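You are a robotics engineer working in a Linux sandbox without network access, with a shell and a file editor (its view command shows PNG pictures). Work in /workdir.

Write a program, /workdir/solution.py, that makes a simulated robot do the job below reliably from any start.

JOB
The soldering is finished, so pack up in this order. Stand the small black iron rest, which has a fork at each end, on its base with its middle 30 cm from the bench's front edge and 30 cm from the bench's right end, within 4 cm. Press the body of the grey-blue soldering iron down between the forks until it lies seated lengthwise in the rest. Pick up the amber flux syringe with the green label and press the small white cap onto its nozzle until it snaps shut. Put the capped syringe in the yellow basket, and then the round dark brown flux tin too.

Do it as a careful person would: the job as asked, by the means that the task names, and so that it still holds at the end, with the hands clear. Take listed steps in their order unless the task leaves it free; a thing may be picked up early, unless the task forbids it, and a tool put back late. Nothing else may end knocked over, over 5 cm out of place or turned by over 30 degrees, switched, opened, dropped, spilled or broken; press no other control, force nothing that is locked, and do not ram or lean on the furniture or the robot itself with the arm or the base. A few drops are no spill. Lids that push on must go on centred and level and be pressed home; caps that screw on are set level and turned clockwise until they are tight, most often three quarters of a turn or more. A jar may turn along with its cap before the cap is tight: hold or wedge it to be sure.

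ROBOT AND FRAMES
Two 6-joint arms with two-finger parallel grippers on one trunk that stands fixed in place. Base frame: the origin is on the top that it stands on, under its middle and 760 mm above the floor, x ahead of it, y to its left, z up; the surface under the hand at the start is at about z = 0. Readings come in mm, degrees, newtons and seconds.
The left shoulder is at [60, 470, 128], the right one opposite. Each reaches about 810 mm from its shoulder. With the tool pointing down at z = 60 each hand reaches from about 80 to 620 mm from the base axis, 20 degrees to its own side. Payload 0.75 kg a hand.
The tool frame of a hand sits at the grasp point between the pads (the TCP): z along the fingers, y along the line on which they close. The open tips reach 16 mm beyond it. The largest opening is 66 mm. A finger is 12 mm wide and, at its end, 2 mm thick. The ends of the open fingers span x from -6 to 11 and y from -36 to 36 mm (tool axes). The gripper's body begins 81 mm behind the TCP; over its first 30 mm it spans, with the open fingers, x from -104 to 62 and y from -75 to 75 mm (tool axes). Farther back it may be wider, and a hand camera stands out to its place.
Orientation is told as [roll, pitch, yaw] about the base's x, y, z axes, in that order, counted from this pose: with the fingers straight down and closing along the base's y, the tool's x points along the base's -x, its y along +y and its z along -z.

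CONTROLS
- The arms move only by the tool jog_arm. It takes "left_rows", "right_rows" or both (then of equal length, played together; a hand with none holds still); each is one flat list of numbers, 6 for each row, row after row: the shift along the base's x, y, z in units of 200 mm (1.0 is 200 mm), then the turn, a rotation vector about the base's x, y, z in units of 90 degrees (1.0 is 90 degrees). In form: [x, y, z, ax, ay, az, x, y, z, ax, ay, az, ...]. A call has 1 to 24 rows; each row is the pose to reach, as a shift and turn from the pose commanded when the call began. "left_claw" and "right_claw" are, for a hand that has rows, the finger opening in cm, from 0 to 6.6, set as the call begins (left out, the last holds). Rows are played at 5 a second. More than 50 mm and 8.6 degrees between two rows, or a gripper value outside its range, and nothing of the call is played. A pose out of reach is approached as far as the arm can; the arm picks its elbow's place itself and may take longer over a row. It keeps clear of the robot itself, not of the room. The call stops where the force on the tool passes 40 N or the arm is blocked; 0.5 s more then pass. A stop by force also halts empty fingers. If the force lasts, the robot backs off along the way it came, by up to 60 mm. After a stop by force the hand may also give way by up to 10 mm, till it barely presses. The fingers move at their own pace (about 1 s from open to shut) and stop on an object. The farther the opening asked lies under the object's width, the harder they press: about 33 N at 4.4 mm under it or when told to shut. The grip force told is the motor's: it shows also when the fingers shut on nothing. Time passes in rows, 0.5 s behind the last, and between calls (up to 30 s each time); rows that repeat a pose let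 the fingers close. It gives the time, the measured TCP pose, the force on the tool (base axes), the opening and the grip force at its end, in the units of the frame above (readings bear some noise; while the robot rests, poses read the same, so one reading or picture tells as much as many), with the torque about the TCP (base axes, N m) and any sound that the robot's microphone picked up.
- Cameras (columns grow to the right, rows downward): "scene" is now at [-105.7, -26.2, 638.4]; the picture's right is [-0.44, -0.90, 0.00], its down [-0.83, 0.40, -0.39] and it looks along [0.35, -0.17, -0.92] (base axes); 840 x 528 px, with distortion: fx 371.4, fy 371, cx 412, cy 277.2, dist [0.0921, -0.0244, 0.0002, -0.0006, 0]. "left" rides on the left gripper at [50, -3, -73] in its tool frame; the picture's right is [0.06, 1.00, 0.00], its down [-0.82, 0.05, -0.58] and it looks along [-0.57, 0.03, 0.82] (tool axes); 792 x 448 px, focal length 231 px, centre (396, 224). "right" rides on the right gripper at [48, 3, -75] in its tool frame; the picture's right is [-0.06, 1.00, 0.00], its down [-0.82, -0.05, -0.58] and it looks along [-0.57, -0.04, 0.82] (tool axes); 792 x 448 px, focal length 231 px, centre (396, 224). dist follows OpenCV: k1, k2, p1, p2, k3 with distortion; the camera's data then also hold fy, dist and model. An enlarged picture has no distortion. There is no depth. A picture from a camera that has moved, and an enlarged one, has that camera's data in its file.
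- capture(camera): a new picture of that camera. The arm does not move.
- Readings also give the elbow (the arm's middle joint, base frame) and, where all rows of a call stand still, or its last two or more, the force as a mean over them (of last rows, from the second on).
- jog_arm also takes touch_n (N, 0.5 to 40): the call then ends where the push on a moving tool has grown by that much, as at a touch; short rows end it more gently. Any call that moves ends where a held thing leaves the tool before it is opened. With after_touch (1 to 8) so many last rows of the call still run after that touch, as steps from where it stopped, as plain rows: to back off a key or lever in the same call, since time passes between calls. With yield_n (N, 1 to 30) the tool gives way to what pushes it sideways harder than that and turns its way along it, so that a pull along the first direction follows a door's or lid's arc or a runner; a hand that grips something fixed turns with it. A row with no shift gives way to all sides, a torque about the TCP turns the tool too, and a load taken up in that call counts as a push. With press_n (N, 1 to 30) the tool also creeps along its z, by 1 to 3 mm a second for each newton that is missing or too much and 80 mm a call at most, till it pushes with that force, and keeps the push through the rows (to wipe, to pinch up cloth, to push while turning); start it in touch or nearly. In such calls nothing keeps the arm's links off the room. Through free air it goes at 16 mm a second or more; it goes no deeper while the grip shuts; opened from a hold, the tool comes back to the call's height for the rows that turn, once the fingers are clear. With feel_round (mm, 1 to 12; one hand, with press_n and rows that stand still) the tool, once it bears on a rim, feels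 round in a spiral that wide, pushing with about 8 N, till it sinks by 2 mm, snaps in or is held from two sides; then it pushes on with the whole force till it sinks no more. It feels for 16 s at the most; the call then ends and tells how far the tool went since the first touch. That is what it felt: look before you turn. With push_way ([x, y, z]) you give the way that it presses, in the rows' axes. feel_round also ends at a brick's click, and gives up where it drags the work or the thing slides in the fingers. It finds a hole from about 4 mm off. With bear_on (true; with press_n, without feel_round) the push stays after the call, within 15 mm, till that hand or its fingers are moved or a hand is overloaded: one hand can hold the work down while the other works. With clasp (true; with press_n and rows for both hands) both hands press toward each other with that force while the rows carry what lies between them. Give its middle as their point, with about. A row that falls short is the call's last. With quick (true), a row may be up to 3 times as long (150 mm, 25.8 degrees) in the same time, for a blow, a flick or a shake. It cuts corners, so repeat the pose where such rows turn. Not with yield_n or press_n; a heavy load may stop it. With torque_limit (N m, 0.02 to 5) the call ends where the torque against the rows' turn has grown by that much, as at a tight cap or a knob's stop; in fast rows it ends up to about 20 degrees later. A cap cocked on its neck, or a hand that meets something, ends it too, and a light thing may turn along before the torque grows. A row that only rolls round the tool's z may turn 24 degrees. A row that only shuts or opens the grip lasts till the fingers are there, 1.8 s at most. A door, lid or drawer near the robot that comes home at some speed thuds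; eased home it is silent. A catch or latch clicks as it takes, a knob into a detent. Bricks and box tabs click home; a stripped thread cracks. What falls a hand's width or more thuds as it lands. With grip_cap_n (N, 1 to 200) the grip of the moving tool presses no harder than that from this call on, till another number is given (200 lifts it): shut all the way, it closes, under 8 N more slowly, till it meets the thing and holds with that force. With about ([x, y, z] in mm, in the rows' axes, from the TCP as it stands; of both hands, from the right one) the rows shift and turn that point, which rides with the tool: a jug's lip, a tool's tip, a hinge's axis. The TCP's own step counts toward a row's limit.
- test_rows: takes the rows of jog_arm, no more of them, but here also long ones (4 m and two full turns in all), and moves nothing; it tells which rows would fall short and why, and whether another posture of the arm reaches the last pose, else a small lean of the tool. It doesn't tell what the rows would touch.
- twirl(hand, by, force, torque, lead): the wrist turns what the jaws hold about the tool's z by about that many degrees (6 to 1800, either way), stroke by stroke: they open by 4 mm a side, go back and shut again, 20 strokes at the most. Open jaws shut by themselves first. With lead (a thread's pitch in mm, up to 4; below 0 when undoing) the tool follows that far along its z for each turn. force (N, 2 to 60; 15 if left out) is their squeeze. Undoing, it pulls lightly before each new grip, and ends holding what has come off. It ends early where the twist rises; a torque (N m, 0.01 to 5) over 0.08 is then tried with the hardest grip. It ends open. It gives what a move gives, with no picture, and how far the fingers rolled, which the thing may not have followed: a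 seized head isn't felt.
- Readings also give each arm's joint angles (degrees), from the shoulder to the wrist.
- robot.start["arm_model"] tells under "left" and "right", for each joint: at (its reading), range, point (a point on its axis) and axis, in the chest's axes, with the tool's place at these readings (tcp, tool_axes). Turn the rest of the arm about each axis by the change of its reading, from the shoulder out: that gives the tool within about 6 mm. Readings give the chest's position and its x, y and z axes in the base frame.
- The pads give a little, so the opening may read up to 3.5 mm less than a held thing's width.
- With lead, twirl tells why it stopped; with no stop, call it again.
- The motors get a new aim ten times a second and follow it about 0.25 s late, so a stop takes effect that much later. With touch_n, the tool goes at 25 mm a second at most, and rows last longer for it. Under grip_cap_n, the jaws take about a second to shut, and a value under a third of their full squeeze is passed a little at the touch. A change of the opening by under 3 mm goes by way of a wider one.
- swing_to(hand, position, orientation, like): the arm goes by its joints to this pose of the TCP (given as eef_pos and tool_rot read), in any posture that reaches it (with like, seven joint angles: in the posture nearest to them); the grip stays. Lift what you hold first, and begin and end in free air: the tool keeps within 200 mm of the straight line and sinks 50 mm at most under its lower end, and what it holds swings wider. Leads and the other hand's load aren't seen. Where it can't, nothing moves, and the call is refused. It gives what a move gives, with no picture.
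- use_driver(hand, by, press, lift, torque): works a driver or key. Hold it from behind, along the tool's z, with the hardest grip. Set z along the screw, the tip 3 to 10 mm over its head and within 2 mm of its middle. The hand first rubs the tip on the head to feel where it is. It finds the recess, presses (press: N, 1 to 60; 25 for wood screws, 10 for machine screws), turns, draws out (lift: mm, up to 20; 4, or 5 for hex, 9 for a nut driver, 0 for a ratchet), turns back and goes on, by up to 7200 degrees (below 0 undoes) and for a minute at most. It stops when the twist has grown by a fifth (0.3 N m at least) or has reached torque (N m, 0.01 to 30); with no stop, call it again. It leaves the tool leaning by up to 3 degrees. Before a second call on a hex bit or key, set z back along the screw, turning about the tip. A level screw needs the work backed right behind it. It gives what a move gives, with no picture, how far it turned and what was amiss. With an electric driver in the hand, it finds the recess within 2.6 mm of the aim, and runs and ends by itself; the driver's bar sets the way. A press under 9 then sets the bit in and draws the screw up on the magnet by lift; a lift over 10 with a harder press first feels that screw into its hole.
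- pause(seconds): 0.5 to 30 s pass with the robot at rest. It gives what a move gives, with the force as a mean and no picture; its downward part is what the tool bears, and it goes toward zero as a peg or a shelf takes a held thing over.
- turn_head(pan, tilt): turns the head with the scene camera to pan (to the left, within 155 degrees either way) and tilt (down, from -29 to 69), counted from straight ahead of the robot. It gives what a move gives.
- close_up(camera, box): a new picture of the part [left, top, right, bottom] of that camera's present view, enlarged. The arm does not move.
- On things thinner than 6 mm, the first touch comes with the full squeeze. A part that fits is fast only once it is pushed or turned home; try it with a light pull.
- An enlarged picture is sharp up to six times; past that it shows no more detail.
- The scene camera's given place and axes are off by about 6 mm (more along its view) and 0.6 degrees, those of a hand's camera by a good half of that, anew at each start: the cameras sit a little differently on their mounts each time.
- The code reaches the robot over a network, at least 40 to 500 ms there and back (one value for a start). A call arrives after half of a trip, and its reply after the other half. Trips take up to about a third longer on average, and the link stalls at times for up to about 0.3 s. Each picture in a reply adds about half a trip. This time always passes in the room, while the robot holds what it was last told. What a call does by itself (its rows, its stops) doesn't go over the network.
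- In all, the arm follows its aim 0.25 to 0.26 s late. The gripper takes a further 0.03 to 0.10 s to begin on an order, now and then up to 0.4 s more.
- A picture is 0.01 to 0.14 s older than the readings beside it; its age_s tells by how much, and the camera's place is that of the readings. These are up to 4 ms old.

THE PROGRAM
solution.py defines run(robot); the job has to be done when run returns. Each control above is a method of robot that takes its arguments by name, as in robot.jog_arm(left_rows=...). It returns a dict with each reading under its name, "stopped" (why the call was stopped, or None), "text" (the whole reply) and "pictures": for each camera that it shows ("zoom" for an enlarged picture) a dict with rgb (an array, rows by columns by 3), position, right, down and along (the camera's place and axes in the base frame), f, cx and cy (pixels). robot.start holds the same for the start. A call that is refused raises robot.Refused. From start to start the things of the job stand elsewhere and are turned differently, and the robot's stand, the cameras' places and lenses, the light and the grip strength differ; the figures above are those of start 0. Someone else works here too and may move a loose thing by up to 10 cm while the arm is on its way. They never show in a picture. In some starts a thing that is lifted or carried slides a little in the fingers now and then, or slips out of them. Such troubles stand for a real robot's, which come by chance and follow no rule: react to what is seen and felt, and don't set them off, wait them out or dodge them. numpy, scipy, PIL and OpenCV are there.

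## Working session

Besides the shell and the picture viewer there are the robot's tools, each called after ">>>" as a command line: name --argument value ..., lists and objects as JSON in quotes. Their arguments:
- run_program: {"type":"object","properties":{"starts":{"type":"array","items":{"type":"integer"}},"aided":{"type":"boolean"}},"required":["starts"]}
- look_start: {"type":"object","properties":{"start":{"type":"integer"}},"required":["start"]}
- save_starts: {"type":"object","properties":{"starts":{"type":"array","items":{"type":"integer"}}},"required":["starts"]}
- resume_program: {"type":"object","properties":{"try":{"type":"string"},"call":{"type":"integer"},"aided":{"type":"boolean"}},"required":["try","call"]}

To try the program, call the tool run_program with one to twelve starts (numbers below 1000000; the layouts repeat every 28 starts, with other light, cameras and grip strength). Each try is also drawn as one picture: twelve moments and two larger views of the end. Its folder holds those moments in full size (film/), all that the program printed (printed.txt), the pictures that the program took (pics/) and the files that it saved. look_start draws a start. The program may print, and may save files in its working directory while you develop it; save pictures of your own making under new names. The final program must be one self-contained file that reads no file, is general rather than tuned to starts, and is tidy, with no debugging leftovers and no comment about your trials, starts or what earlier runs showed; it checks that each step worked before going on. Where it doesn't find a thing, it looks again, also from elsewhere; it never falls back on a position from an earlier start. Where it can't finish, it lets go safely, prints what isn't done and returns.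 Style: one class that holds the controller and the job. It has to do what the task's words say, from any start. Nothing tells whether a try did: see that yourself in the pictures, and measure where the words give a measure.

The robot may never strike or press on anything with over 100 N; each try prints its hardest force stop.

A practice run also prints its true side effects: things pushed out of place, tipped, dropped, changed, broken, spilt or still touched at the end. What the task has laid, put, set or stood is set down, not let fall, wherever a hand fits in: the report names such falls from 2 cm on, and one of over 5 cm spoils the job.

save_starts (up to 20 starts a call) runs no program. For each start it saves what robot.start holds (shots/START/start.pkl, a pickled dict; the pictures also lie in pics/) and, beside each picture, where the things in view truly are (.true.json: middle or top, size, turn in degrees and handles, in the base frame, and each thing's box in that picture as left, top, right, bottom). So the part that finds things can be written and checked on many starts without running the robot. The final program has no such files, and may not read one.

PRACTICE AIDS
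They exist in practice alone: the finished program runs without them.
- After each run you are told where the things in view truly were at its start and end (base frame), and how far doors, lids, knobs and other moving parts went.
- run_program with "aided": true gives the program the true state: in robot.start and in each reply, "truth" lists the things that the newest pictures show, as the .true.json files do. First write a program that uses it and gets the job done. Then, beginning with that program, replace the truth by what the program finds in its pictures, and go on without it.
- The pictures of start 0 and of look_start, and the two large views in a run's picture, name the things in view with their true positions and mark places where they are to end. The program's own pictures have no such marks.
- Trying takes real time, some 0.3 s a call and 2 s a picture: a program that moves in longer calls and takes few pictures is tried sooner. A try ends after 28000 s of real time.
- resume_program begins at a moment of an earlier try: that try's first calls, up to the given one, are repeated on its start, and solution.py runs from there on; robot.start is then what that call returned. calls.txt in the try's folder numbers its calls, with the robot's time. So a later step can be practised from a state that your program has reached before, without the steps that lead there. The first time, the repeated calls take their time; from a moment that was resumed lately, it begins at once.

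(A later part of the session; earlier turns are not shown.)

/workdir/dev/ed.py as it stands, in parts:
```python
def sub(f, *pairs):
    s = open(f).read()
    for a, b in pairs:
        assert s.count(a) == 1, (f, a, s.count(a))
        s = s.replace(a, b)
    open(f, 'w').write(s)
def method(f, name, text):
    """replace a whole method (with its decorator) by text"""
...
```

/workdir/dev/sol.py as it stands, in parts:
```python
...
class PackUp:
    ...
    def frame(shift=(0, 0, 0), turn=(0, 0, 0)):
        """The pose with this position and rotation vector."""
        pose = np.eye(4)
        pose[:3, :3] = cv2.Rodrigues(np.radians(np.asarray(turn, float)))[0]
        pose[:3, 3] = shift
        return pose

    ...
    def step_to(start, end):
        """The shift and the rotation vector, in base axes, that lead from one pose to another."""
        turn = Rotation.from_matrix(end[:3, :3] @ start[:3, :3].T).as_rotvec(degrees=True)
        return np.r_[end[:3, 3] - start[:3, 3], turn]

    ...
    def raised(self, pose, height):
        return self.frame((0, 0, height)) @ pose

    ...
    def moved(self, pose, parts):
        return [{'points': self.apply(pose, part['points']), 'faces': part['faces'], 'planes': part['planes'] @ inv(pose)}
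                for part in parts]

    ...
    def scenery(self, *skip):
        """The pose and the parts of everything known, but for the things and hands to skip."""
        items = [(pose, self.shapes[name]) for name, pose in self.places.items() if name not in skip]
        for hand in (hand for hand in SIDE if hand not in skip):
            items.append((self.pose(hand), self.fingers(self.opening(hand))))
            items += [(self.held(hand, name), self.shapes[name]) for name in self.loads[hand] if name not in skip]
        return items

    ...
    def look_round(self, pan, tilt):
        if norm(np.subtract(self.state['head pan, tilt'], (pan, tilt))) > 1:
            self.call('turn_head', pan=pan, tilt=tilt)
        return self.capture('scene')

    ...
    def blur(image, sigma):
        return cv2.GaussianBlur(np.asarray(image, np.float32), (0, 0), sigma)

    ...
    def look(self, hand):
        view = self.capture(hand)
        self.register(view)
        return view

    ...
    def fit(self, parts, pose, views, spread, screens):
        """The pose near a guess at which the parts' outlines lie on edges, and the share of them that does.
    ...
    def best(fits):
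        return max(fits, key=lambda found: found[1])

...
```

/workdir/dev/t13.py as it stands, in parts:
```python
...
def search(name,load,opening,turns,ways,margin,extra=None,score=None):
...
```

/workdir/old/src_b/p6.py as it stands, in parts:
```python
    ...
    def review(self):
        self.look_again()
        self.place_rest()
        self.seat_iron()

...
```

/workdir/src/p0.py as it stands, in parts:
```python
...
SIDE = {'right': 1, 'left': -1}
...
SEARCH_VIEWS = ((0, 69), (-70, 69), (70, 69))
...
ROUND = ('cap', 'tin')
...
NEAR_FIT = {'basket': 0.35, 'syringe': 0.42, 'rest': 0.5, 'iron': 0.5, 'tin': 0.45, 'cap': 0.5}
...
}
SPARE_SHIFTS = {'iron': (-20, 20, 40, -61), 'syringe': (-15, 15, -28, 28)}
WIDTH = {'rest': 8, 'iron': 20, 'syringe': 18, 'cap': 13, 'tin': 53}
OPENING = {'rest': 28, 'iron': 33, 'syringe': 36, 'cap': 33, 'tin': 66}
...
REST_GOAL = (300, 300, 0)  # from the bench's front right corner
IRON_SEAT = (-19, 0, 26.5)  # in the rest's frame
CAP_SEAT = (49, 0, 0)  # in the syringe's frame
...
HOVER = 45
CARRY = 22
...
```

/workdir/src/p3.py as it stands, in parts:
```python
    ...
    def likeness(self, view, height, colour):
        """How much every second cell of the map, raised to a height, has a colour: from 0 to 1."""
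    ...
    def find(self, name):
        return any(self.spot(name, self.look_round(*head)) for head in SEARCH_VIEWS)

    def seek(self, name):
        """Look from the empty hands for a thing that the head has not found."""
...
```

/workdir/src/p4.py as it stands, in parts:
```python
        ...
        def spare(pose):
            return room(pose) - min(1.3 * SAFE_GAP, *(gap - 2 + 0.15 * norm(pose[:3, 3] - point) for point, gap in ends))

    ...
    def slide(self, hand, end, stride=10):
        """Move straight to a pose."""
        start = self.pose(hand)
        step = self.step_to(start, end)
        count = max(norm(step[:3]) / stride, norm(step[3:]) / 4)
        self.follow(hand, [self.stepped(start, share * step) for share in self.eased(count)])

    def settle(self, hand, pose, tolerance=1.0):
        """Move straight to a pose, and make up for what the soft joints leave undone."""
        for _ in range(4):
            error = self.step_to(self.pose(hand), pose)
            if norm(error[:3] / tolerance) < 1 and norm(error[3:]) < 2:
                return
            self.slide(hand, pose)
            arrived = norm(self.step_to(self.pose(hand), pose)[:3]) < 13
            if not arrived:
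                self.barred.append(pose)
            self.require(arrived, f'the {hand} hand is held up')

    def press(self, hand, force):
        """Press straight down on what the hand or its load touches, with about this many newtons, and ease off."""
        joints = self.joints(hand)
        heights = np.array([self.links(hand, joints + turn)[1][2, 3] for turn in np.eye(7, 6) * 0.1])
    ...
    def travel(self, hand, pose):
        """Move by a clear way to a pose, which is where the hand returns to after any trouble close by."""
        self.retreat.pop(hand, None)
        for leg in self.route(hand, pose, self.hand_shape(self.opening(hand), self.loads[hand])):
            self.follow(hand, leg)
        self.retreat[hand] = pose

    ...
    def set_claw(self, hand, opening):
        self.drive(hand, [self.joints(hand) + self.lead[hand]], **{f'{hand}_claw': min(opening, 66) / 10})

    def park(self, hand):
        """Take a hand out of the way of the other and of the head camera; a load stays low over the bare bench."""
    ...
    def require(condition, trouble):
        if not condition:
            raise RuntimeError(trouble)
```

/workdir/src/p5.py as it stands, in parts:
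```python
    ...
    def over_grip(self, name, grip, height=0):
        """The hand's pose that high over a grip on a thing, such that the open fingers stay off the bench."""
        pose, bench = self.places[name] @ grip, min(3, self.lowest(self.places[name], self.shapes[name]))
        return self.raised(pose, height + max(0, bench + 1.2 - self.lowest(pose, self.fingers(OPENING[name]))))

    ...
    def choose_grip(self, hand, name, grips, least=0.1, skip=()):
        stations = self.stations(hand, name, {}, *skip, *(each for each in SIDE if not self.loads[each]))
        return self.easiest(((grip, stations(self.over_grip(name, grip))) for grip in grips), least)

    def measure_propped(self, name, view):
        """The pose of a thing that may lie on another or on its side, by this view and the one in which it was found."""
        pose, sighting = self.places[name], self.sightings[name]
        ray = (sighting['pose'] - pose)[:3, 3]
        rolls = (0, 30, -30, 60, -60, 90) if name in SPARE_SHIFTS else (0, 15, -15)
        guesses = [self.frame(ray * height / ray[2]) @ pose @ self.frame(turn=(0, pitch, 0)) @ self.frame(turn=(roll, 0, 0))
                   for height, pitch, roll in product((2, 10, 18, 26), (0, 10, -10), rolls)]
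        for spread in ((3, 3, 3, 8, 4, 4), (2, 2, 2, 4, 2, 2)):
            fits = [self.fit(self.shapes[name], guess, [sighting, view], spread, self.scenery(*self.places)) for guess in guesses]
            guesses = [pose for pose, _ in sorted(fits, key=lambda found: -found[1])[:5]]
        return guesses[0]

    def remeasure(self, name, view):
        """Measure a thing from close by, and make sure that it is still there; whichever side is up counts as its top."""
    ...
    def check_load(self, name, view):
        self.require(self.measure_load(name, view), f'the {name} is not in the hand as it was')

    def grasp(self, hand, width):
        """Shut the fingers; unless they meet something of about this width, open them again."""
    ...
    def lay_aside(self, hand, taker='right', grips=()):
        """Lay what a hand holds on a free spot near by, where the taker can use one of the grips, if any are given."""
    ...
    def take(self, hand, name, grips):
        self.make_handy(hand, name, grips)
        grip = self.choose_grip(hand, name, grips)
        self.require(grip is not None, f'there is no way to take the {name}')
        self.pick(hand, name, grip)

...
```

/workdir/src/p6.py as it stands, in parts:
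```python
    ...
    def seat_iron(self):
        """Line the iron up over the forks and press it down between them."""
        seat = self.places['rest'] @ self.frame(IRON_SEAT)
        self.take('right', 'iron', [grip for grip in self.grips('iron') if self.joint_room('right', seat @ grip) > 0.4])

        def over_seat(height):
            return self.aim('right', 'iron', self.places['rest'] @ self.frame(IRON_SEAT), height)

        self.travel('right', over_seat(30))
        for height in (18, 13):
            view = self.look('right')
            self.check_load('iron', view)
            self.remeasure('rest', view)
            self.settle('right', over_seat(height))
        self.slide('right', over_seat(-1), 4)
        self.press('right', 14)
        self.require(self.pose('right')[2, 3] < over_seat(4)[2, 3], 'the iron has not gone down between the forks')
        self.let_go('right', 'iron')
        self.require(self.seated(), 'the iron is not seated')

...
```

```bash
cd /workdir && cat src/p3.py; echo ------; cat dev/logger.py; echo ------; cat dev/full.py; echo ------; cat dev/drop.py; echo ------; cat dev/ed.py; echo -----; cat dev/d.sh
```

```text
    # ------------------------------------------------------------------ finding things

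    def likeness(self, view, height, colour):
        """How much every second cell of the map, raised to a height, has a colour: from 0 to 1."""
        cells, hands = self.cells[::2, ::2], self.scenery(*self.places)
        rgb, shown = self.from_above(view, cells, hands)
        wood = self.usual_tones(rgb, self.wood[::2, ::2] & shown)
        rgb, shown = self.from_above(view, cells + (0, 0, height), hands)
        usual, tolerance = COLOURS[colour]
        off = (self.tones(self.blur(rgb, 1.2)) - wood - usual) / tolerance
        return (shown / (1 + np.square(np.square(off)).sum(-1))).astype(np.float32)

    def candidates(self, name, view):
        """Up to five poses on the bench at which the view has the colours of a thing, each with a score."""
        middle, top, radius, least, patches = LOOKS[name]
        cells = self.cells[::2, ::2]
        reach = int(max(np.hypot(high, half) for _, _, high, half in patches) / 2) + 8
        offsets = 2.0 * np.moveaxis(np.mgrid[-reach:reach + 1, -reach:reach + 1, :1], 0, -1)[:, :, 0]
        yaws = np.arange(0, 360, 360 if name in ROUND else 7.5)
        scores = np.zeros((len(yaws), *cells.shape[:2]), np.float32)
        for colour, low, high, half in patches:
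            likeness = self.likeness(view, top, colour)
            for score, yaw in zip(scores, yaws):
                x, y, _ = np.moveaxis(self.apply(self.frame(turn=(0, 0, -yaw)), offsets), -1, 0)
                beyond = norm((np.array([low - x, x - high, abs(y) - half]) + radius).clip(0), axis=0) - radius
                patch, border = abs(beyond + 7) <= 7, abs(beyond - 8) < 5
                score += cv2.filter2D(likeness, -1, patch / patch.sum() - border / border.sum()) / len(patches)
        scores *= (self.apply(inv(self.corner), cells)[..., :2] > 0).all(-1)
        if name == 'cap':
            scores *= self.blur(self.wood[::2, ::2], 12) > 0.25
        found = []
        for _ in range(5):
            turn, i, j = np.unravel_index(scores.argmax(), scores.shape)
            if scores[turn, i, j] > least:
                found.append((self.frame(cells[i, j] + (0, 0, middle), (0, 0, yaws[turn])), scores[turn, i, j]))
            scores[:, norm(cells - cells[i, j], axis=-1) < 1.5 * reach] = 0
        return found

    def measure(self, name, pose, views, doubt):
        """Fit a thing that lies on the bench, its place known to 'doubt' mm."""
        spread = (doubt, doubt, 0, 0, 0, 0 if name in ROUND else doubt)
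        return self.fit(self.shapes[name], pose, views, spread, self.scenery(name))

    def enlarge(self, view, name, pose):
        size = max(norm(part['points'], axis=1).max() for part in self.shapes[name])
        return self.close_up(view, pose[:3, 3], size + 10)

    def measure_either_way(self, name, pose, view, doubt):
        """Fit a thing as it is guessed and end for end; the rest may be mistaken about its plate or about its forks."""
        flips = [self.frame((x, 0, 0), (0, 0, 180)) for x in ((0, -12) if name == 'rest' else (0,))]
        return self.best(self.measure(name, pose @ flip, [view], doubt) for flip in (np.eye(4), *flips))

    def accept(self, name, view, pose, quality):
        """Say if a fit is good enough; if so, note the thing's place and the view that shows it."""
        if quality > FAR_FIT[name]:
            self.places[name], self.sightings[name] = pose, view
        return quality > FAR_FIT[name]

    def spot(self, name, view):
        """Say if a new view shows a thing on the bench, and note its place."""
        fits = [(*self.measure_either_way(name, pose, view, 4), score) for pose, score in self.candidates(name, view)
                if all(self.gap(place, parts, pose[None, :3, 3]) > 2 for place, parts in self.scenery(name))]
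        for pose, *_ in sorted(fits, key=lambda found: -found[1] - found[2])[:2]:
            detail = self.enlarge(view, name, pose)
            if self.accept(name, detail, *self.measure_either_way(name, pose, detail, 3)):
                return True
        return False

    def find(self, name):
        return any(self.spot(name, self.look_round(*head)) for head in SEARCH_VIEWS)

    def seek(self, name):
        """Look from the empty hands for a thing that the head has not found."""
        for hand, x in product(SIDE, (100, 300)):
            if name not in self.places and not self.loads[hand]:
                self.travel(hand, self.pointing_down((x, -170 * SIDE[hand], 180), 180 + 60 * SIDE[hand]))
                self.spot(name, self.look(hand))
                self.park(hand)
        self.require(name in self.places, f'the {name} cannot be found')

    def confirm(self, name, pose):
        """Say if the head camera sees a thing at about this pose, and note its place."""
        detail = self.enlarge(self.look_round(*SEARCH_VIEWS[0]), name, pose)
        pose, quality = self.measure(name, pose, [detail], 3)
        return quality > 0.6 and self.accept(name, detail, pose, quality)

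    def find_corner(self):
        """The pose of the bench's front right corner, with x leading away from the front edge."""
        wood = self.cells[self.wood]
        white = self.likeness(self.look_round(*SEARCH_VIEWS[0]), 0, 'white') > 0.2
        top = self.cells[self.wood | white.repeat(2, axis=0).repeat(2, axis=1)]
        marks = np.arange(-700, 0, 3)

        def longest_edge(points, yaw):
            counts = np.histogram(points @ self.frame(turn=(0, 0, yaw))[:3, 0], marks)[0]
            rises = counts[2:] - counts[:-2]
            return rises.max(), marks[rises.argmax() + 1], yaw

        _, front, yaw = max(longest_edge(wood, yaw) for yaw in np.arange(-20, 20.1, 0.5))
        _, end, _ = longest_edge(top, yaw + 90)
        return self.frame(turn=(0, 0, yaw)) @ self.frame((front, end, 0))

    def map_basket(self, views):
        """Note points on whatever all views show to lie across the basket's rim; give the area of yellow in the last view."""
        level, cells = RIM_HEIGHT + 6, self.apply(inv(self.places['basket']), self.cells[::2, ::2]) * (1, 1, 0)
        beyond = self.outside(self.shapes['basket'][-1], cells + (0, 0, RIM_HEIGHT))
        pile = beyond < 45
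        for view in views:
            rgb, shown = self.from_above(view, self.cells[::2, ::2] + (0, 0, level), self.scenery(*self.places))
            yellowness = (rgb[..., :2].min(-1) - rgb[..., 2]) * shown * (beyond < 45)
            yellow = yellowness >= 0.5 * np.percentile(yellowness[beyond < 1], 90)
            bench = (self.likeness(view, level, 'wood') + self.likeness(view, level, 'white') > 0.4) & (beyond > 1)
            blocked = ~yellow & ~bench & shown & (beyond < 45)
            labels = cv2.connectedComponents(blocked.astype(np.uint8))[1]
            large = blocked & (np.bincount(labels.ravel())[labels] > 60)
            pile &= ~shown | (cv2.morphologyEx(large.astype(np.uint8), cv2.MORPH_CLOSE, np.ones((5, 5))) > 0)
        broad = cv2.morphologyEx(pile.astype(np.uint8), cv2.MORPH_OPEN, np.ones((15, 15))) > 0
        self.pile = np.vstack([cells[pile] + (0, 0, RIM_HEIGHT), cells[pile] + (0, 0, (RIM_HEIGHT + PILE_HEIGHT) / 2),
                               cells[broad] + (0, 0, PILE_HEIGHT)])
        return 4 * yellow.sum()

    def map_bare(self):
        """The cells of the bench that hold nothing, or just the things of the job."""
        view = self.look_round(*SEARCH_VIEWS[0])
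        things = [(pose, self.shapes[name]) for name, pose in self.places.items() if name in WIDTH]
        covered = self.from_above(view, self.cells)[1] & ~self.from_above(view, self.cells, things)[1]
        bare = cv2.morphologyEx((self.wood | covered).astype(np.uint8), cv2.MORPH_CLOSE, np.ones((15, 15)))
        return bare * (self.apply(inv(self.corner), self.cells)[..., :2] > 20).all(-1)

    def spots(self, radius, near):
        """Points with that much bare bench round them, those near a pose first."""
        spots = self.cells[::25, ::25][cv2.distanceTransform(self.bare, cv2.DIST_L2, 3)[::25, ::25] > radius]
        return spots[norm(spots - near[:3, 3], axis=1).argsort()]
------


import pickle, time, traceback
np.set_printoptions(suppress=True, precision=1, linewidth=200)
TRUE = {'rest': 'soldering iron rest', 'iron': 'cordless soldering iron', 'syringe': 'flux syringe', 'tin': 'burnt flux tin', 'basket': 'yellow basket', 'cap': 'syringe cap'}


def show(p):
    return f"{p[:3, 3]} rpy{Rotation.from_matrix(p[:3, :3]).as_euler('xyz', degrees=True)}"


class Dev(PackUp):
    verbose = True

    def __init__(self, robot):
        self.log, self.truth, self.n = [], {}, 0
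        super().__init__(robot)
        self.note(robot.start, 'start', {})

    def note(self, r, name, kw):
        for t in r.get('truth') or []:
            self.truth[t['name']] = t
        self.log.append(dict(name=name, kw=kw, state={k: v for k, v in self.state.items() if k not in ('pictures', 'truth', 'arm_model')}, truth=r.get('truth'),
                             pics={c: {k: v for k, v in p.items() if k != 'rgb'} for c, p in (r.get('pictures') or {}).items()},
                             mind=pickle.loads(pickle.dumps({k: getattr(self, k) for k in ('mount', 'arm_error', 'arm_covariance', 'loads', 'places', 'lead', 'capped', 'stowed', 'gripped', 'dropped', 'cap_sound', 'yellow')}))))

    def say(self, *a):
        print(f'[{self.n} t{self.state["time"]:.0f}]', *a, file=open('dev.txt', 'a'))

    def call(self, control, **kw):
        self.n += 1
        r = super().call(control, **kw)
        self.note(r, control, kw)
        extra = [l for l in r['text'].split('\n') if l and not l.startswith(('time', 'left_', 'right_', 'chest', 'head', 'left joints', 'right joints'))]
        if control not in ('capture', 'close_up', 'test_rows') and (extra or r['stopped']):
            self.say(control, 'TEXT', extra, r['stopped'])
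        return r

    def slide(self, hand, end, *a, **k):
        start = self.pose(hand)
        r = super().slide(hand, end, *a, **k)
        if self.verbose:
            self.say('  slide', hand, self.step_to(start, end)[:3], 'left', self.step_to(self.pose(hand), end), 'F', self.state[hand + '_wrist_force'], k or '')
        return r

    def travel(self, hand, pose, *a, **k):
        super().travel(hand, pose, *a, **k)
        self.say('travel', hand, show(pose), 'q', self.solve(hand, pose).round(), 'left', self.step_to(self.pose(hand), pose))

    def set_claw(self, hand, opening, **k):
        super().set_claw(hand, opening, **k)
        self.say('claw', hand, round(opening), '->', self.opening(hand), self.state[hand + '_grasp_force'], 'at', self.pose(hand)[:3, 3])

    def register(self, view):
        before = self.pose(view['camera'])
        super().register(view); r = view['placed']
        if not r or norm(self.step_to(before, self.pose(view['camera']))[:3]) > 3:
            self.say('  register', view['camera'], r, self.step_to(before, self.pose(view['camera'])))
        return r

    fits = ()

    def fit(self, parts, pose, views, spread, screens):
        r = super().fit(parts, pose, views, spread, screens)
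        self.fits += (round(r[1], 2),)
        if len(views) == 2 and parts is self.shapes['cap']:
            self.tell('cap', 'over nozzle', pose, r[0])
        return r

    def tell(self, name, what, before, after):
        t = self.truth.get(TRUE.get(name), {})
        mid = after is not None and self.apply(after, {'iron': (29.8, 0, 0), 'rest': (0, 0, 14), 'basket': (0, 0, 47)}.get(name, (0, 0, 0)))
        self.say('  fit', what, name, 'q', self.fits if len(self.fits) < 4 else (len(self.fits), self.fits[0], max(self.fits), max(self.fits[-3:])), *(('at', after[:3, 3].round()) if after is not None else ()),
                 *(('moved', self.step_to(before, after)) if before is not None and after is not None else ()), *(('err', mid - t['centre'], 'tilt', t['tilt']) if t and after is not None else ()))
        self.fits = ()

    def remeasure(self, name, view):
        self.fits, before = (), self.places[name]
        try:
            super().remeasure(name, view)
        finally:
            self.tell(name, 'place', before, self.places[name])

    def measure_load(self, name, view):
        self.fits, before = (), self.held(view['camera'], name)
        r = super().measure_load(name, view)
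        self.tell(name, 'load', before, self.held(view['camera'], name))
        return r

    def spot(self, name, view):
        self.fits = ()
        r = super().spot(name, view)
        if r or self.fits:
            self.tell(name, f'spot {r}', None, self.places.get(name))
        return r

    def confirm(self, name, pose):
        self.fits = ()
        r = super().confirm(name, pose)
        self.tell(name, f'confirm {r}', pose, self.places.get(name))
        return r

    def map_basket(self, views):
        r = super().map_basket(views)
        self.say('  yellow', len(views), r, len(self.pile))
        return r

    def require(self, condition, trouble):
        if not condition:
            self.say('TROUBLE', trouble)
        super().require(condition, trouble)

    def restore(self, run, n):
        log = pickle.load(open(f'/workdir/runs/{run}/log.pkl', 'rb'))
        self.__dict__.update(pickle.load(open(f'/workdir/runs/{run}/maps.pkl', 'rb')))
        self.__dict__.update(log[min(n + 1, len(log) - 1)]['mind'])
        if self.capped:
            self.shapes['syringe'] += self.moved(self.frame(CAP_SEAT, (0, 90, 0)), self.shapes['cap'])
        self.state = {**log[n]['state'], **self.robot.start}

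    def dump(self):
        pickle.dump(self.log, open('log.pkl', 'wb'))
        pickle.dump({k: getattr(self, k) for k in ('grain', 'wood', 'corner', 'bare', 'pile')}, open('maps.pkl', 'wb'))


def run(robot):
    J = Dev(robot)
    try:
        main(J)
    except Exception:
        J.say(traceback.format_exc()); print(traceback.format_exc().split('\n')[-2])
    J.dump()
    J.say('cpu', time.process_time())
------


def main(J):
    J.run()
------


class Stop(BaseException):
    pass


def main(J):
    rng = np.random.default_rng(int(abs(sum(J.state['right_eef_pos'])) * 10))
    travel, left = J.travel, [3]

    def dropping(hand, pose):
        if 'iron' in J.loads[hand] and left[0] and pose[2, 3] > 45:
            left[0] -= 1
            share = rng.choice((0.93, 0.85, 0.6))
            step = J.step_to(J.pose(hand), pose) * (share, share, 1, share, share, share)
            J.retreat.pop(hand, None)
            J.slide(hand, J.raised(J.pose(hand), step[2]))
            J.slide(hand, J.stepped(J.pose(hand), step * (1, 1, 0, 1, 1, 1)), 25)
            J.say('DROP', share, show(J.held(hand, 'iron')))
            J.set_claw(hand, 24)
            J.set_claw(hand, 0)
        travel(hand, pose)

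    def stop():
        J.look_again()
        J.say('END', J.rest_placed(), J.seated())
        raise Stop

    J.travel, J.cap_syringe = dropping, stop
    try:
        J.run()
    except Stop:
        pass
------
def sub(f, *pairs):
    s = open(f).read()
    for a, b in pairs:
        assert s.count(a) == 1, (f, a, s.count(a))
        s = s.replace(a, b)
    open(f, 'w').write(s)
def method(f, name, text):
    """replace a whole method (with its decorator) by text"""
    import re
    s = open(f).read()
    m = re.search(r'(    @staticmethod\n)?    def ' + name + r'\(.*?\n(?=\n    (def |@|# -)|\Z|\n\Z|\n\ndef )', s, re.S)
    assert m, name
    text = text.strip('\n')
    s = s[:m.start()] + (text + '\n' + s[m.end():] if text else s[m.end() + 1:])
    open(f, 'w').write(s)
-----
#!/bin/sh
# d.sh run from to [grep -v pattern]
awk -F'[][ ]' -v a=$2 -v b=$3 '$2>=a && $2<=b' /workdir/runs/$1/dev.txt | grep -v -E "${4:-zzzz}" | sed -E 's/ +/ /g; s/\[ /[/g; s/\.( |\])/\1/g; s/\.0([], ])/\1/g' | cut -c1-${W:-200}
```

```bash
cd /workdir && cp -r src old/src_f && cat dev/t35.py && cat dev/mock.py && cat > dev/t40.py <<'E'
import re,glob,numpy as np
for f in sorted(glob.glob('runs/023_*/dev.txt')+glob.glob('runs/024_*/dev.txt')):
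    seq=[]
    for l in list(open(f))+['']:
        m=re.search(r'\[(\d+) .*slide (\w+) \[(.*?)\] left \[(.*?)\] F \[(.*?)\]',l)
        if m:
            a,b,F=[np.array(x.replace(',',' ').split(),float) for x in m.groups()[2:]]
            if seq and np.linalg.norm(a-seq[-1][2][:3])>0.3:
                if len(seq)>2: print(f[5:17],seq[0][0],[(round(np.linalg.norm(s[2][:3]),1),round(np.linalg.norm(s[3]))) for s in seq])
                seq=[]
            seq.append((m.group(1),a,b,F))
        else:
            if len(seq)>2: print(f[5:17],seq[0][0],[(round(np.linalg.norm(s[2][:3]),1),round(np.linalg.norm(s[3]))) for s in seq])
            seq=[]
E
python dev/t40.py | sed 's/np.float64//g'
```

```text
"""random displacement of one thing: can it be taken?"""
from mock import *
def one(k):
    cv2.setNumThreads(1); r=np.random.default_rng(k); s=k%28; J=M(s); name=sys.argv[1]
    order=['rest','iron','cap','syringe','tin']; i=order.index(name)
    if i>0: J.places['rest']=J.frame(J.apply(J.corner,REST_GOAL),(0,0,J.heading(J.places['rest'])))
    if i>1: J.places['iron']=J.places['rest']@J.frame(IRON_SEAT)
    if i>3: J.places.pop('cap'); J.places.pop('syringe')
    p0=J.places[name]; ob=J.obstacles(name,*SIDE)
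    for _ in range(200):
        a=r.uniform(0,7); p=J.frame(r.uniform(60,100)*np.array([np.cos(a),np.sin(a),0]))@p0@J.frame(turn=(0,0,r.uniform(-30,30)))
        pts=J.apply(p,J.skin(J.shapes[name]))
        if J.gap(p,J.shapes[name],ob)>4 and J.apply(inv(J.corner),pts)[:,:2].min()>5: break
    J.places[name]=p; t=time.time()
    for h in SIDE: J.P[h]=J.pointing_down(SHOULDER[h] + (170, 110 * SIDE[h], 50), 180 + 33 * SIDE[h])
    try:
        if name=='syringe': J.take('left',name,J.syringe_grips())
        else: J.take('right',name,J.grips(name,[0]) if name=='cap' else J.grips(name))
    except SystemError: pass
    o=[x for x in J.out if x[:2] in('R:','L:','FA') or (x[0]=='z' and int(x[1:])>60)]
    return len(o)>1 or 'FAIL' in o[0], f'{s} {p[:2,3].round()} {J.heading(p):.0f} {time.time()-t:.0f}s '+' '.join(o)
if __name__=='__main__':
    R=Pool(2).map(one,range(int(sys.argv[2])))
    print(sys.argv[1],sum(a for a,_ in R),'awkward',sum('FAIL' in b for _,b in R),'fail')
    for a,b in R:
        if 'FAIL' in b or (a and len(sys.argv)>3): print(b)
"""kinematic dry run of the planning on true layouts"""
from off import *
import json,os
from multiprocessing import Pool
P0=pickle.load(open('/workdir/dev/pile2.pkl','rb'))
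class M(PackUp):
    def __init__(J,s):
        super().__init__(types.SimpleNamespace(start={'left_width':66,'right_width':66},Refused=KeyboardInterrupt))
        T={}
        for c in ('scene','left','right'): T.update({x['name']:x for x in json.load(open(f'/workdir/shots/{s}/pics/000_{c}.true.json'))['things']})
        T.setdefault('burnt flux tin',dict(centre=(-102,57,5),yaw=0))
        f=lambda n,z,d=0: J.frame((*T[n]['centre'][:2],z),(0,0,T[n]['yaw']+d))
        o=np.round(np.array(T['flux syringe']['centre'])-(121,-166,9)).astype(int); J.o=o
        J.places.update(basket=f('yellow basket',0,180),rest=f('soldering iron rest',0),iron=f('cordless soldering iron',8.5)@J.frame((-29.8,0,0)),syringe=f('flux syringe',9,180),tin=f('burnt flux tin',5),cap=J.frame(o+(220,-100,6)))
        J.corner=J.frame(o+(-60,-520,0))
        J.pile=J.apply(inv(J.places['basket']),P0+o)
        c=J.cells-o; b=(c[...,0]>-40)&(c[...,0]<335)&(c[...,1]>-500)&~((c[...,0]>235)&(c[...,1]>-10))&~((abs(c[...,0]-280)<40)&(abs(c[...,1]+370)<55))
        b&=(norm(J.cells[...,:2],axis=-1)>62)&~((J.cells[...,0]<0)&(abs(J.cells[...,1])<50))
        for h in SIDE: b&=(norm(J.cells[...,:2]-SHOULDER[h][:2],axis=-1)>115)&~((J.cells[...,0]<60)&(abs(J.cells[...,1])>410))
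        J.bare=b.astype(np.uint8); J.out=[]; J.P={h:J.pointing_down(SHOULDER[h]+(40,230*SIDE[h],20),-90*SIDE[h]) for h in SIDE}; J.min=99
    def survey(J): J.park('left')
    def check_stowed(J,n): J.park('left')
    def stow(J,n):
        if 'STOW' in os.environ: return super().stow(n)
        J.travel('left',J.pointing_down(J.o+(190,165,183),180,-15)); J.loads['left']={}; J.set_claw('left',66); J.park('left'); J.stowed[n]=np.eye(4)
    def pose(J,h): return J.P[h]
    def follow(J,h,poses):
        r=min(J.joint_room(h,p) for p in poses)
        if r<0.2: J.out.append(f'JOINT {h} {r:.2f}')
        J.P[h]=poses[-1]
    def travel(J,h,p):
        parts=J.hand_shape(J.opening(h),J.loads[h]); legs=J.route(h,p,parts); ob=J.obstacles(h)
        if legs:
            r=min(J.clearance(h,q,parts,ob) for l in legs for q in l)
            if r<13: J.out.append(f'ROUTE {h} {r:.0f} to {p[:3,3].round()}')
            if J.loads[h]: J.out.append(f'z{max(J.lowest(q,parts) for l in legs for q in l):.0f}')
        for l in legs: J.follow(h,l)
    def set_claw(J,h,o): J.state[h+'_width']=min(o,66)
    def grasp(J,h,w): J.state[h+'_width']=w
    def press(J,*a): pass
    def feel(J,*a,**k):
        J.out.append(f"cap@{J.P['right'][:2,3].round()} ql{J.solve('left',J.P['left']).round()[2:]} gap{J.clearance('right',J.P['right'],J.hand_shape(33,{}),J.obstacles('right','syringe')):.0f}"); J.cap_sound='snap'
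    def look(J,h): return dict(camera=h,placed=True)
    def capture(J,h): return None
    def nozzle_views(J,h): return []
    def fit(J,parts,pose,*a): return pose,1
    def look_again(J): J.park('left')
    def pick(J,h,n,g):
        p=J.places[n]@g; e=(J.joint_room(h,p),J.clearance(h,p,J.hand_shape(OPENING[n],{}),J.obstacles(*SIDE,n)))
        J.out.append(f'{h[0].upper()}:{n}'+(f'({e[0]:.1f},{e[1]:.0f})' if e[0]<1 or e[1]<14 else '')+(f'/{np.degrees(np.arccos(-p[2,2])):.0f}' if p[2,2]>-.99 else '')); super().pick(h,n,g)
    def let_go(J,h,n):
        super().let_go(h,n); J.out+=[f'@{J.places[n][:2,3].round()}{J.heading(J.places[n]):.0f}']*(n in ('syringe','tin'))
    def park(J,h):
        super().park(h); J.out+=[f'wait{J.P[h][:2,3].round()}']*len(J.loads[h])
    def hand_over(J,*a):
        super().hand_over(*a); J.out.append(f"over@{J.P['left'][:3,3].round()}")
    def deepest(J,n,turns,sl):
        t=time.time(); r=super().deepest(n,turns,sl); p=r[2]; J.out+=[f'{time.time()-t:.0f}s sl{r[1]}']*(len(sl)>1); L=p@J.loads['left'][n]
        if len(turns)==1: J.out.append(f"in:{(p[:3,3]-J.places['basket'][:3,3]).round()}{Rotation.from_matrix((p@J.frame(turn=(180,0,0)))[:3,:3]).as_euler('xyz',degrees=True).round()} c{L[2,3]:.0f} low{J.lowest(L,J.shapes[n]):.0f}")
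        return r
    def require(J,c,t):
        if not c: J.out.append('FAIL '+t); raise SystemError
def one(s):
    cv2.setNumThreads(1); J=M(s); t=time.time()
    try: J.run()
    except SystemError: pass
    return f'{s} {J.o[:2]} {time.time()-t:.0f}s '+' '.join(J.out).replace('.]',']').replace('. ',' ').replace('  ',' ').replace('  ',' ')
if __name__=='__main__':
    for r in Pool(2).imap(one,[int(a) for a in sys.argv[1:]] or range(28)): print(r,flush=True)
023_start29/ 75 [((3.4), 7), ((3.0), 19), ((2.9), 23), ((2.8), 29)]
023_start31/ 39 [((1.3), 5), ((3.3), 5), ((3.2), 13), ((2.5), 16)]
023_start31/ 68 [((2.4), 5), ((2.5), 8), ((1.1), 7), ((1.7), 13)]
023_start31/ 73 [((1.3), 7), ((1.4), 10), ((1.8), 11), ((1.3), 13)]
023_start31/ 112 [((3.9), 6), ((4.3), 18), ((0.4), 8)]
023_start31/ 159 [((1.7), 7), ((1.6), 18), ((1.4), 10), ((1.3), 9)]
023_start34/ 57 [((1.1), 7), ((1.9), 11), ((1.3), 9)]
023_start34/ 66 [((2.0), 14), ((2.5), 11), ((1.1), 6), ((1.5), 15)]
023_start34/ 71 [((1.2), 5), ((1.4), 9), ((0.7), 14)]
023_start34/ 85 [((1.5), 5), ((1.6), 5), ((1.4), 13), ((0.8), 7)]
023_start34/ 102 [((1.7), 7), ((1.5), 20), ((0.8), 19)]
023_start34/ 113 [((3.2), 13), ((3.8), 24), ((1.7), 24)]
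023_start34/ 158 [((1.4), 15), ((1.5), 17), ((1.8), 15), ((1.7), 18)]
023_start35/ 122 [((1.3), 7), ((2.0), 12), ((0.4), 10)]
023_start37/ 57 [((1.9), 7), ((1.9), 13), ((1.8), 10)]
023_start37/ 97 [((1.6), 5), ((1.9), 5), ((0.9), 11)]
023_start38/ 63 [((1.3), 8), ((2.4), 5), ((1.7), 10), ((1.4), 18)]
023_start38/ 85 [((1.2), 8), ((1.3), 7), ((1.2), 8)]
023_start38/ 97 [((2.9), 5), ((3.5), 11), ((1.0), 11)]
023_start38/ 182 [((2.2), 20), ((1.8), 15), ((1.8), 20), ((2.4), 20)]
023_start39/ 200 [((3.5), 16), ((3.5), 25), ((3.3), 26), ((3.4), 30)]
023_start41/ 66 [((1.3), 7), ((1.3), 14), ((1.9), 9), ((1.3), 10)]
023_start41/ 95 [((1.1), 6), ((2.1), 13), ((0.8), 8)]
023_start41/ 99 [((1.9), 5), ((2.9), 11), ((0.5), 6)]
023_start41/ 129 [((1.2), 8), ((1.3), 6), ((1.2), 9)]
023_start41/ 185 [((5.0), 10), ((3.9), 13), ((1.9), 14)]
023_start42/ 106 [((2.0), 5), ((1.7), 16), ((0.9), 8)]
023_start42/ 153 [((1.6), 6), ((1.8), 8), ((1.8), 11), ((0.8), 13)]
023_start42/ 186 [((1.3), 4), ((1.7), 18), ((1.0), 27), ((2.1), 9)]
023_start42/ 212 [((2.2), 3), ((2.2), 11), ((1.0), 8)]
023_start44/ 63 [((2.9), 7), ((2.5), 12), ((1.4), 12), ((2.0), 5)]
023_start44/ 68 [((1.7), 11), ((1.8), 12), ((1.4), 3), ((1.0), 10)]
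023_start44/ 106 [((5.0), 16), ((3.4), 20), ((2.5), 5)]
023_start46/ 56 [((3.5), 3), ((2.8), 14), ((1.5), 13)]
023_start46/ 136 [((2.6), 10), ((2.1), 11), ((1.2), 11), ((1.0), 2)]
023_start46/ 224 [((1.1), 8), ((0.9), 7), ((0.8), 12)]
023_start46/ 253 [((4.2), 8), ((3.7), 13), ((4.1), 14), ((3.8), 17)]
023_start5/d 208 [((2.4), 22), ((1.8), 22), ((3.3), 18), ((1.4), 8)]
024_start29/ 57 [((2.1), 8), ((1.2), 7), ((2.1), 10), ((1.9), 9)]
024_start29/ 205 [((1.8), 7), ((1.8), 4), ((2.1), 11), ((1.1), 10)]
024_start29/ 215 [((2.3), 7), ((2.4), 6), ((1.9), 11), ((0.9), 9)]
024_start31/ 166 [((3.0), 6), ((2.8), 7), ((0.1), 13)]
024_start31/ 227 [((1.5), 7), ((1.2), 6), ((1.0), 7)]
024_start31/ 231 [((2.0), 15), ((2.6), 10), ((1.4), 5), ((1.9), 2)]
024_start34/ 253 [((1.7), 6), ((1.3), 11), ((0.9), 9)]
024_start35/ 94 [((4.5), 9), ((1.1), 10), ((2.1), 13), ((1.2), 11)]
024_start35/ 240 [((1.5), 6), ((1.2), 11), ((0.5), 11)]
024_start37/ 210 [((2.3), 5), ((4.4), 10), ((1.2), 13), ((1.3), 9)]
024_start37/ 215 [((1.6), 7), ((1.4), 5), ((0.8), 5)]
```

```bash
cd /workdir && cat > dev/x.py <<'E'
from ed import *
sub('src/p0.py', ("IRON_SEAT = (-19, 0, 26.5)", "IRON_SEAT = (-21, 0, 26.5)"),
    ("'iron': (-20, 20, 40, -61)", "'iron': (-15, 20, -28, 40)"))
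method('src/p4.py', 'settle', '''
    def settle(self, hand, pose, tolerance=1.0):
        """Move straight to a pose, and make up for what the soft joints leave undone unless the hand bears on something."""
        for _ in range(4):
            error = self.step_to(self.pose(hand), pose)
            if norm(error[:3] / tolerance) < 1 and norm(error[3:]) < 2:
                return
            self.slide(hand, pose)
            arrived = norm(self.step_to(self.pose(hand), pose)[:3]) < 13
            if not arrived:
                self.barred.append(pose)
            self.require(arrived, f'the {hand} hand is held up')
            if norm(self.state[f'{hand}_wrist_force']) > 20:
                return
''')
method('src/p5.py', 'measure_propped', '''
    def measure_propped(self, name, view):
        """Fit a thing that may lie on another or on its side, by this view and the one in which it was found."""
        pose, sighting = self.places[name], self.sightings.pop(name)
        ray = (sighting['pose'] - pose)[:3, 3]
        rolls = (0, 30, -30, 60, -60, 90) if name in SPARE_SHIFTS else (0, 15, -15)
        guesses = [self.frame(ray * height / ray[2]) @ pose @ self.frame(turn=(0, pitch, 0)) @ self.frame(turn=(roll, 0, 0))
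                   for height, pitch, roll in product((2, 10, 18, 26), (0, 10, -10), rolls)]
        for spread in ((3, 3, 3, 8, 4, 4), (2, 2, 2, 4, 2, 2)):
            fits = [self.fit(self.shapes[name], guess, [sighting, view], spread, self.scenery(*self.places)) for guess in guesses]
            guesses = [pose for pose, _ in sorted(fits, key=lambda found: -found[1])[:5]]
        return self.fit(self.shapes[name], guesses[0], [view], np.ones(6), self.scenery(name))
''')
method('src/p5.py', 'remeasure', '''
    def remeasure(self, name, view):
        """Measure a thing from close by, and make sure that it is still there; whichever side is up counts as its top."""
        spread = (3, 3, 1 if view['placed'] and name != 'rest' else 3, 0.3, 0.3, 0 if name in ROUND else 2)
        pose, quality = self.fit(self.shapes[name], self.places[name], [view], spread, self.scenery(name))
        if name in self.sightings and name in WIDTH and (quality < NEAR_FIT[name] + 0.1 or name in self.dropped):
            propped, better = self.measure_propped(name, view)
            pose, quality = self.best([(pose, quality), (propped, better + (0.05 if name in self.dropped else -0.05))])
        self.require(quality > NEAR_FIT[name], f'the {name} is not where it was')
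        self.sightings.pop(name, None)
        roll = self.frame(turn=(90 * round(np.degrees(np.arctan2(pose[2, 1], pose[2, 2])) / 90), 0, 0))
        self.places[name], self.shapes[name] = pose @ inv(roll), self.moved(roll, self.shapes[name])
''')
method('src/p5.py', 'pick', '''
    def approach(self, hand, name, grip, height):
        """Bring a hand that high over a grip, with an idle hand out of its way, and measure the thing from there."""
        for other in SIDE:
            if other != hand and not self.loads[other]:
                self.park(other)
        self.set_claw(hand, OPENING[name])
        self.travel(hand, self.over_grip(name, grip, height))
        self.remeasure(name, self.look(hand))

    def pick(self, hand, name, grip):
        self.approach(hand, name, grip, HOVER)
        self.settle(hand, self.over_grip(name, grip, CARRY), 2.5)
        self.remeasure(name, self.look(hand))
        self.settle(hand, self.over_grip(name, grip), (2, 2, 0.9))
        self.grasp(hand, WIDTH[name])
        self.loads[hand][name] = inv(self.pose(hand)) @ self.places.pop(name)
        self.dropped.discard(name)
        self.slide(hand, self.raised(self.pose(hand), CARRY))
        view = self.look(hand)
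        self.check_load(name, view)
        self.review([view, self.look_round(*SEARCH_VIEWS[0])])
''')
method('src/p5.py', 'make_handy', '''
    def spare_grip(self, name):
        """A free hand and a grip with which it can move a thing, at worst brushing the job's other things; or None."""
        for skip, hand in product(((), WIDTH), (hand for hand in SIDE if not self.loads[hand])):
            leans = (0,) if name in ROUND else (0, 12, -12, 18, -18, 24, -24)
            grips = self.grips(name, (0, 15, -15, 30, -30), leans, (0, *SPARE_SHIFTS.get(name, ())), (0, 4))
            grip = self.choose_grip(hand, name, grips, 0.2, skip)
            if grip is not None:
                return hand, name, grip
        return None

    def make_handy(self, taker, name, grips):
        """Find a thing, and see from well above how it lies if it fell; move it if the taker has too little room for the grips."""
        self.seek(name)
        if name in self.dropped and name in self.sightings and (spare := self.spare_grip(name)):
            self.approach(*spare, HOVER + CARRY)
        if self.choose_grip(taker, name, grips, 0.4) is None and (spare := self.spare_grip(name)):
            self.pick(*spare)
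            self.lay_aside(spare[0], taker, [grip for grip in grips if np.isclose(grip[2, 2], grips[0][2, 2])])
''')
method('src/p5.py', 'spare_grips', '')
sub('src/p3.py', ('''    def find_corner(self):''', '''    def review(self, views):
        """Find anew any loose thing at whose place one of the views shows bare wood."""
        wood = np.max([self.blur(self.likeness(view, 8, 'wood'), 2) for view in views], axis=0)
        for name in [name for name in WIDTH if name in self.places]:
            if wood.flat[norm(self.cells[::2, ::2] - self.places[name][:3, 3], axis=-1).argmin()] > 0.7:
                self.find(name)

    def find_corner(self):'''))
sub('src/p6.py', ('''        self.press('right', 14)
        self.require(self.pose('right')[2, 3] < over_seat(4)[2, 3], 'the iron has not gone down between the forks')
''', '''        self.require(self.pose('right')[2, 3] < over_seat(7)[2, 3], 'the iron has not gone between the forks')
        self.press('right', 14)
        self.require(self.pose('right')[2, 3] < over_seat(4)[2, 3], 'the iron has not gone down')
'''))
E
python dev/x.py 2>&1 || (cd dev && python x.py); for r in 39 41 5 31 34 35 37 38 44; do grep -B2 -m3 'claw right 33 -> 3' runs/023_start$r/dev.txt | grep slide | tail -1 | cut -c1-150; done; python --version
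```

```text
[100 t157]   slide right [  0.4   0.4 -13.5] left [-0.1 -1.6 -2.4 -0.6 -0.3 -0.1] F [-0.5, 0.9, 16.1] 
[106 t174]   slide right [ 0.  0. 45.] left [-0.7 -1.9 -0.2 -0.2 -0.1  0.3] F [1.1, -0.1, -9.1] 
[65 t109]   slide right [-1.1 -0.5 -9.6] left [1.3 2.  1.  0.2 0.2 0.3] F [-1.1, 1.1, 4.2] 
[81 t155]   slide right [ 0.  0. 45.] left [-1.2  0.4 -0.3  0.3  0.2  0.1] F [0.9, 0.6, -8.8] 
[78 t125]   slide right [ 0.  0. 45.] left [ 0.  -0.7 -1.  -0.1 -0.  -0.2] F [0.0, 1.0, -8.7] 
[76 t135]   slide right [ 0.  0. 45.] left [-1.1 -0.2 -0.5  0.   0.2 -0. ] F [-0.7, 1.1, -9.5] 
[76 t129]   slide right [ 0.  0. 45.] left [-0.5 -1.1  0.9  0.   0.  -0.6] F [1.3, 2.6, -10.7] 
[104 t168]   slide right [ 0.  0. 45.] left [-0.3 -1.1 -0.6  0.1 -0.1 -0.2] F [0.0, -0.6, -9.2] 
[76 t123]   slide right [ 0.  0. 45.] left [ 0.3 -0.9 -1.  -0.3 -0.  -0.4] F [1.0, 1.0, -8.9] 
Python 3.13.15
```

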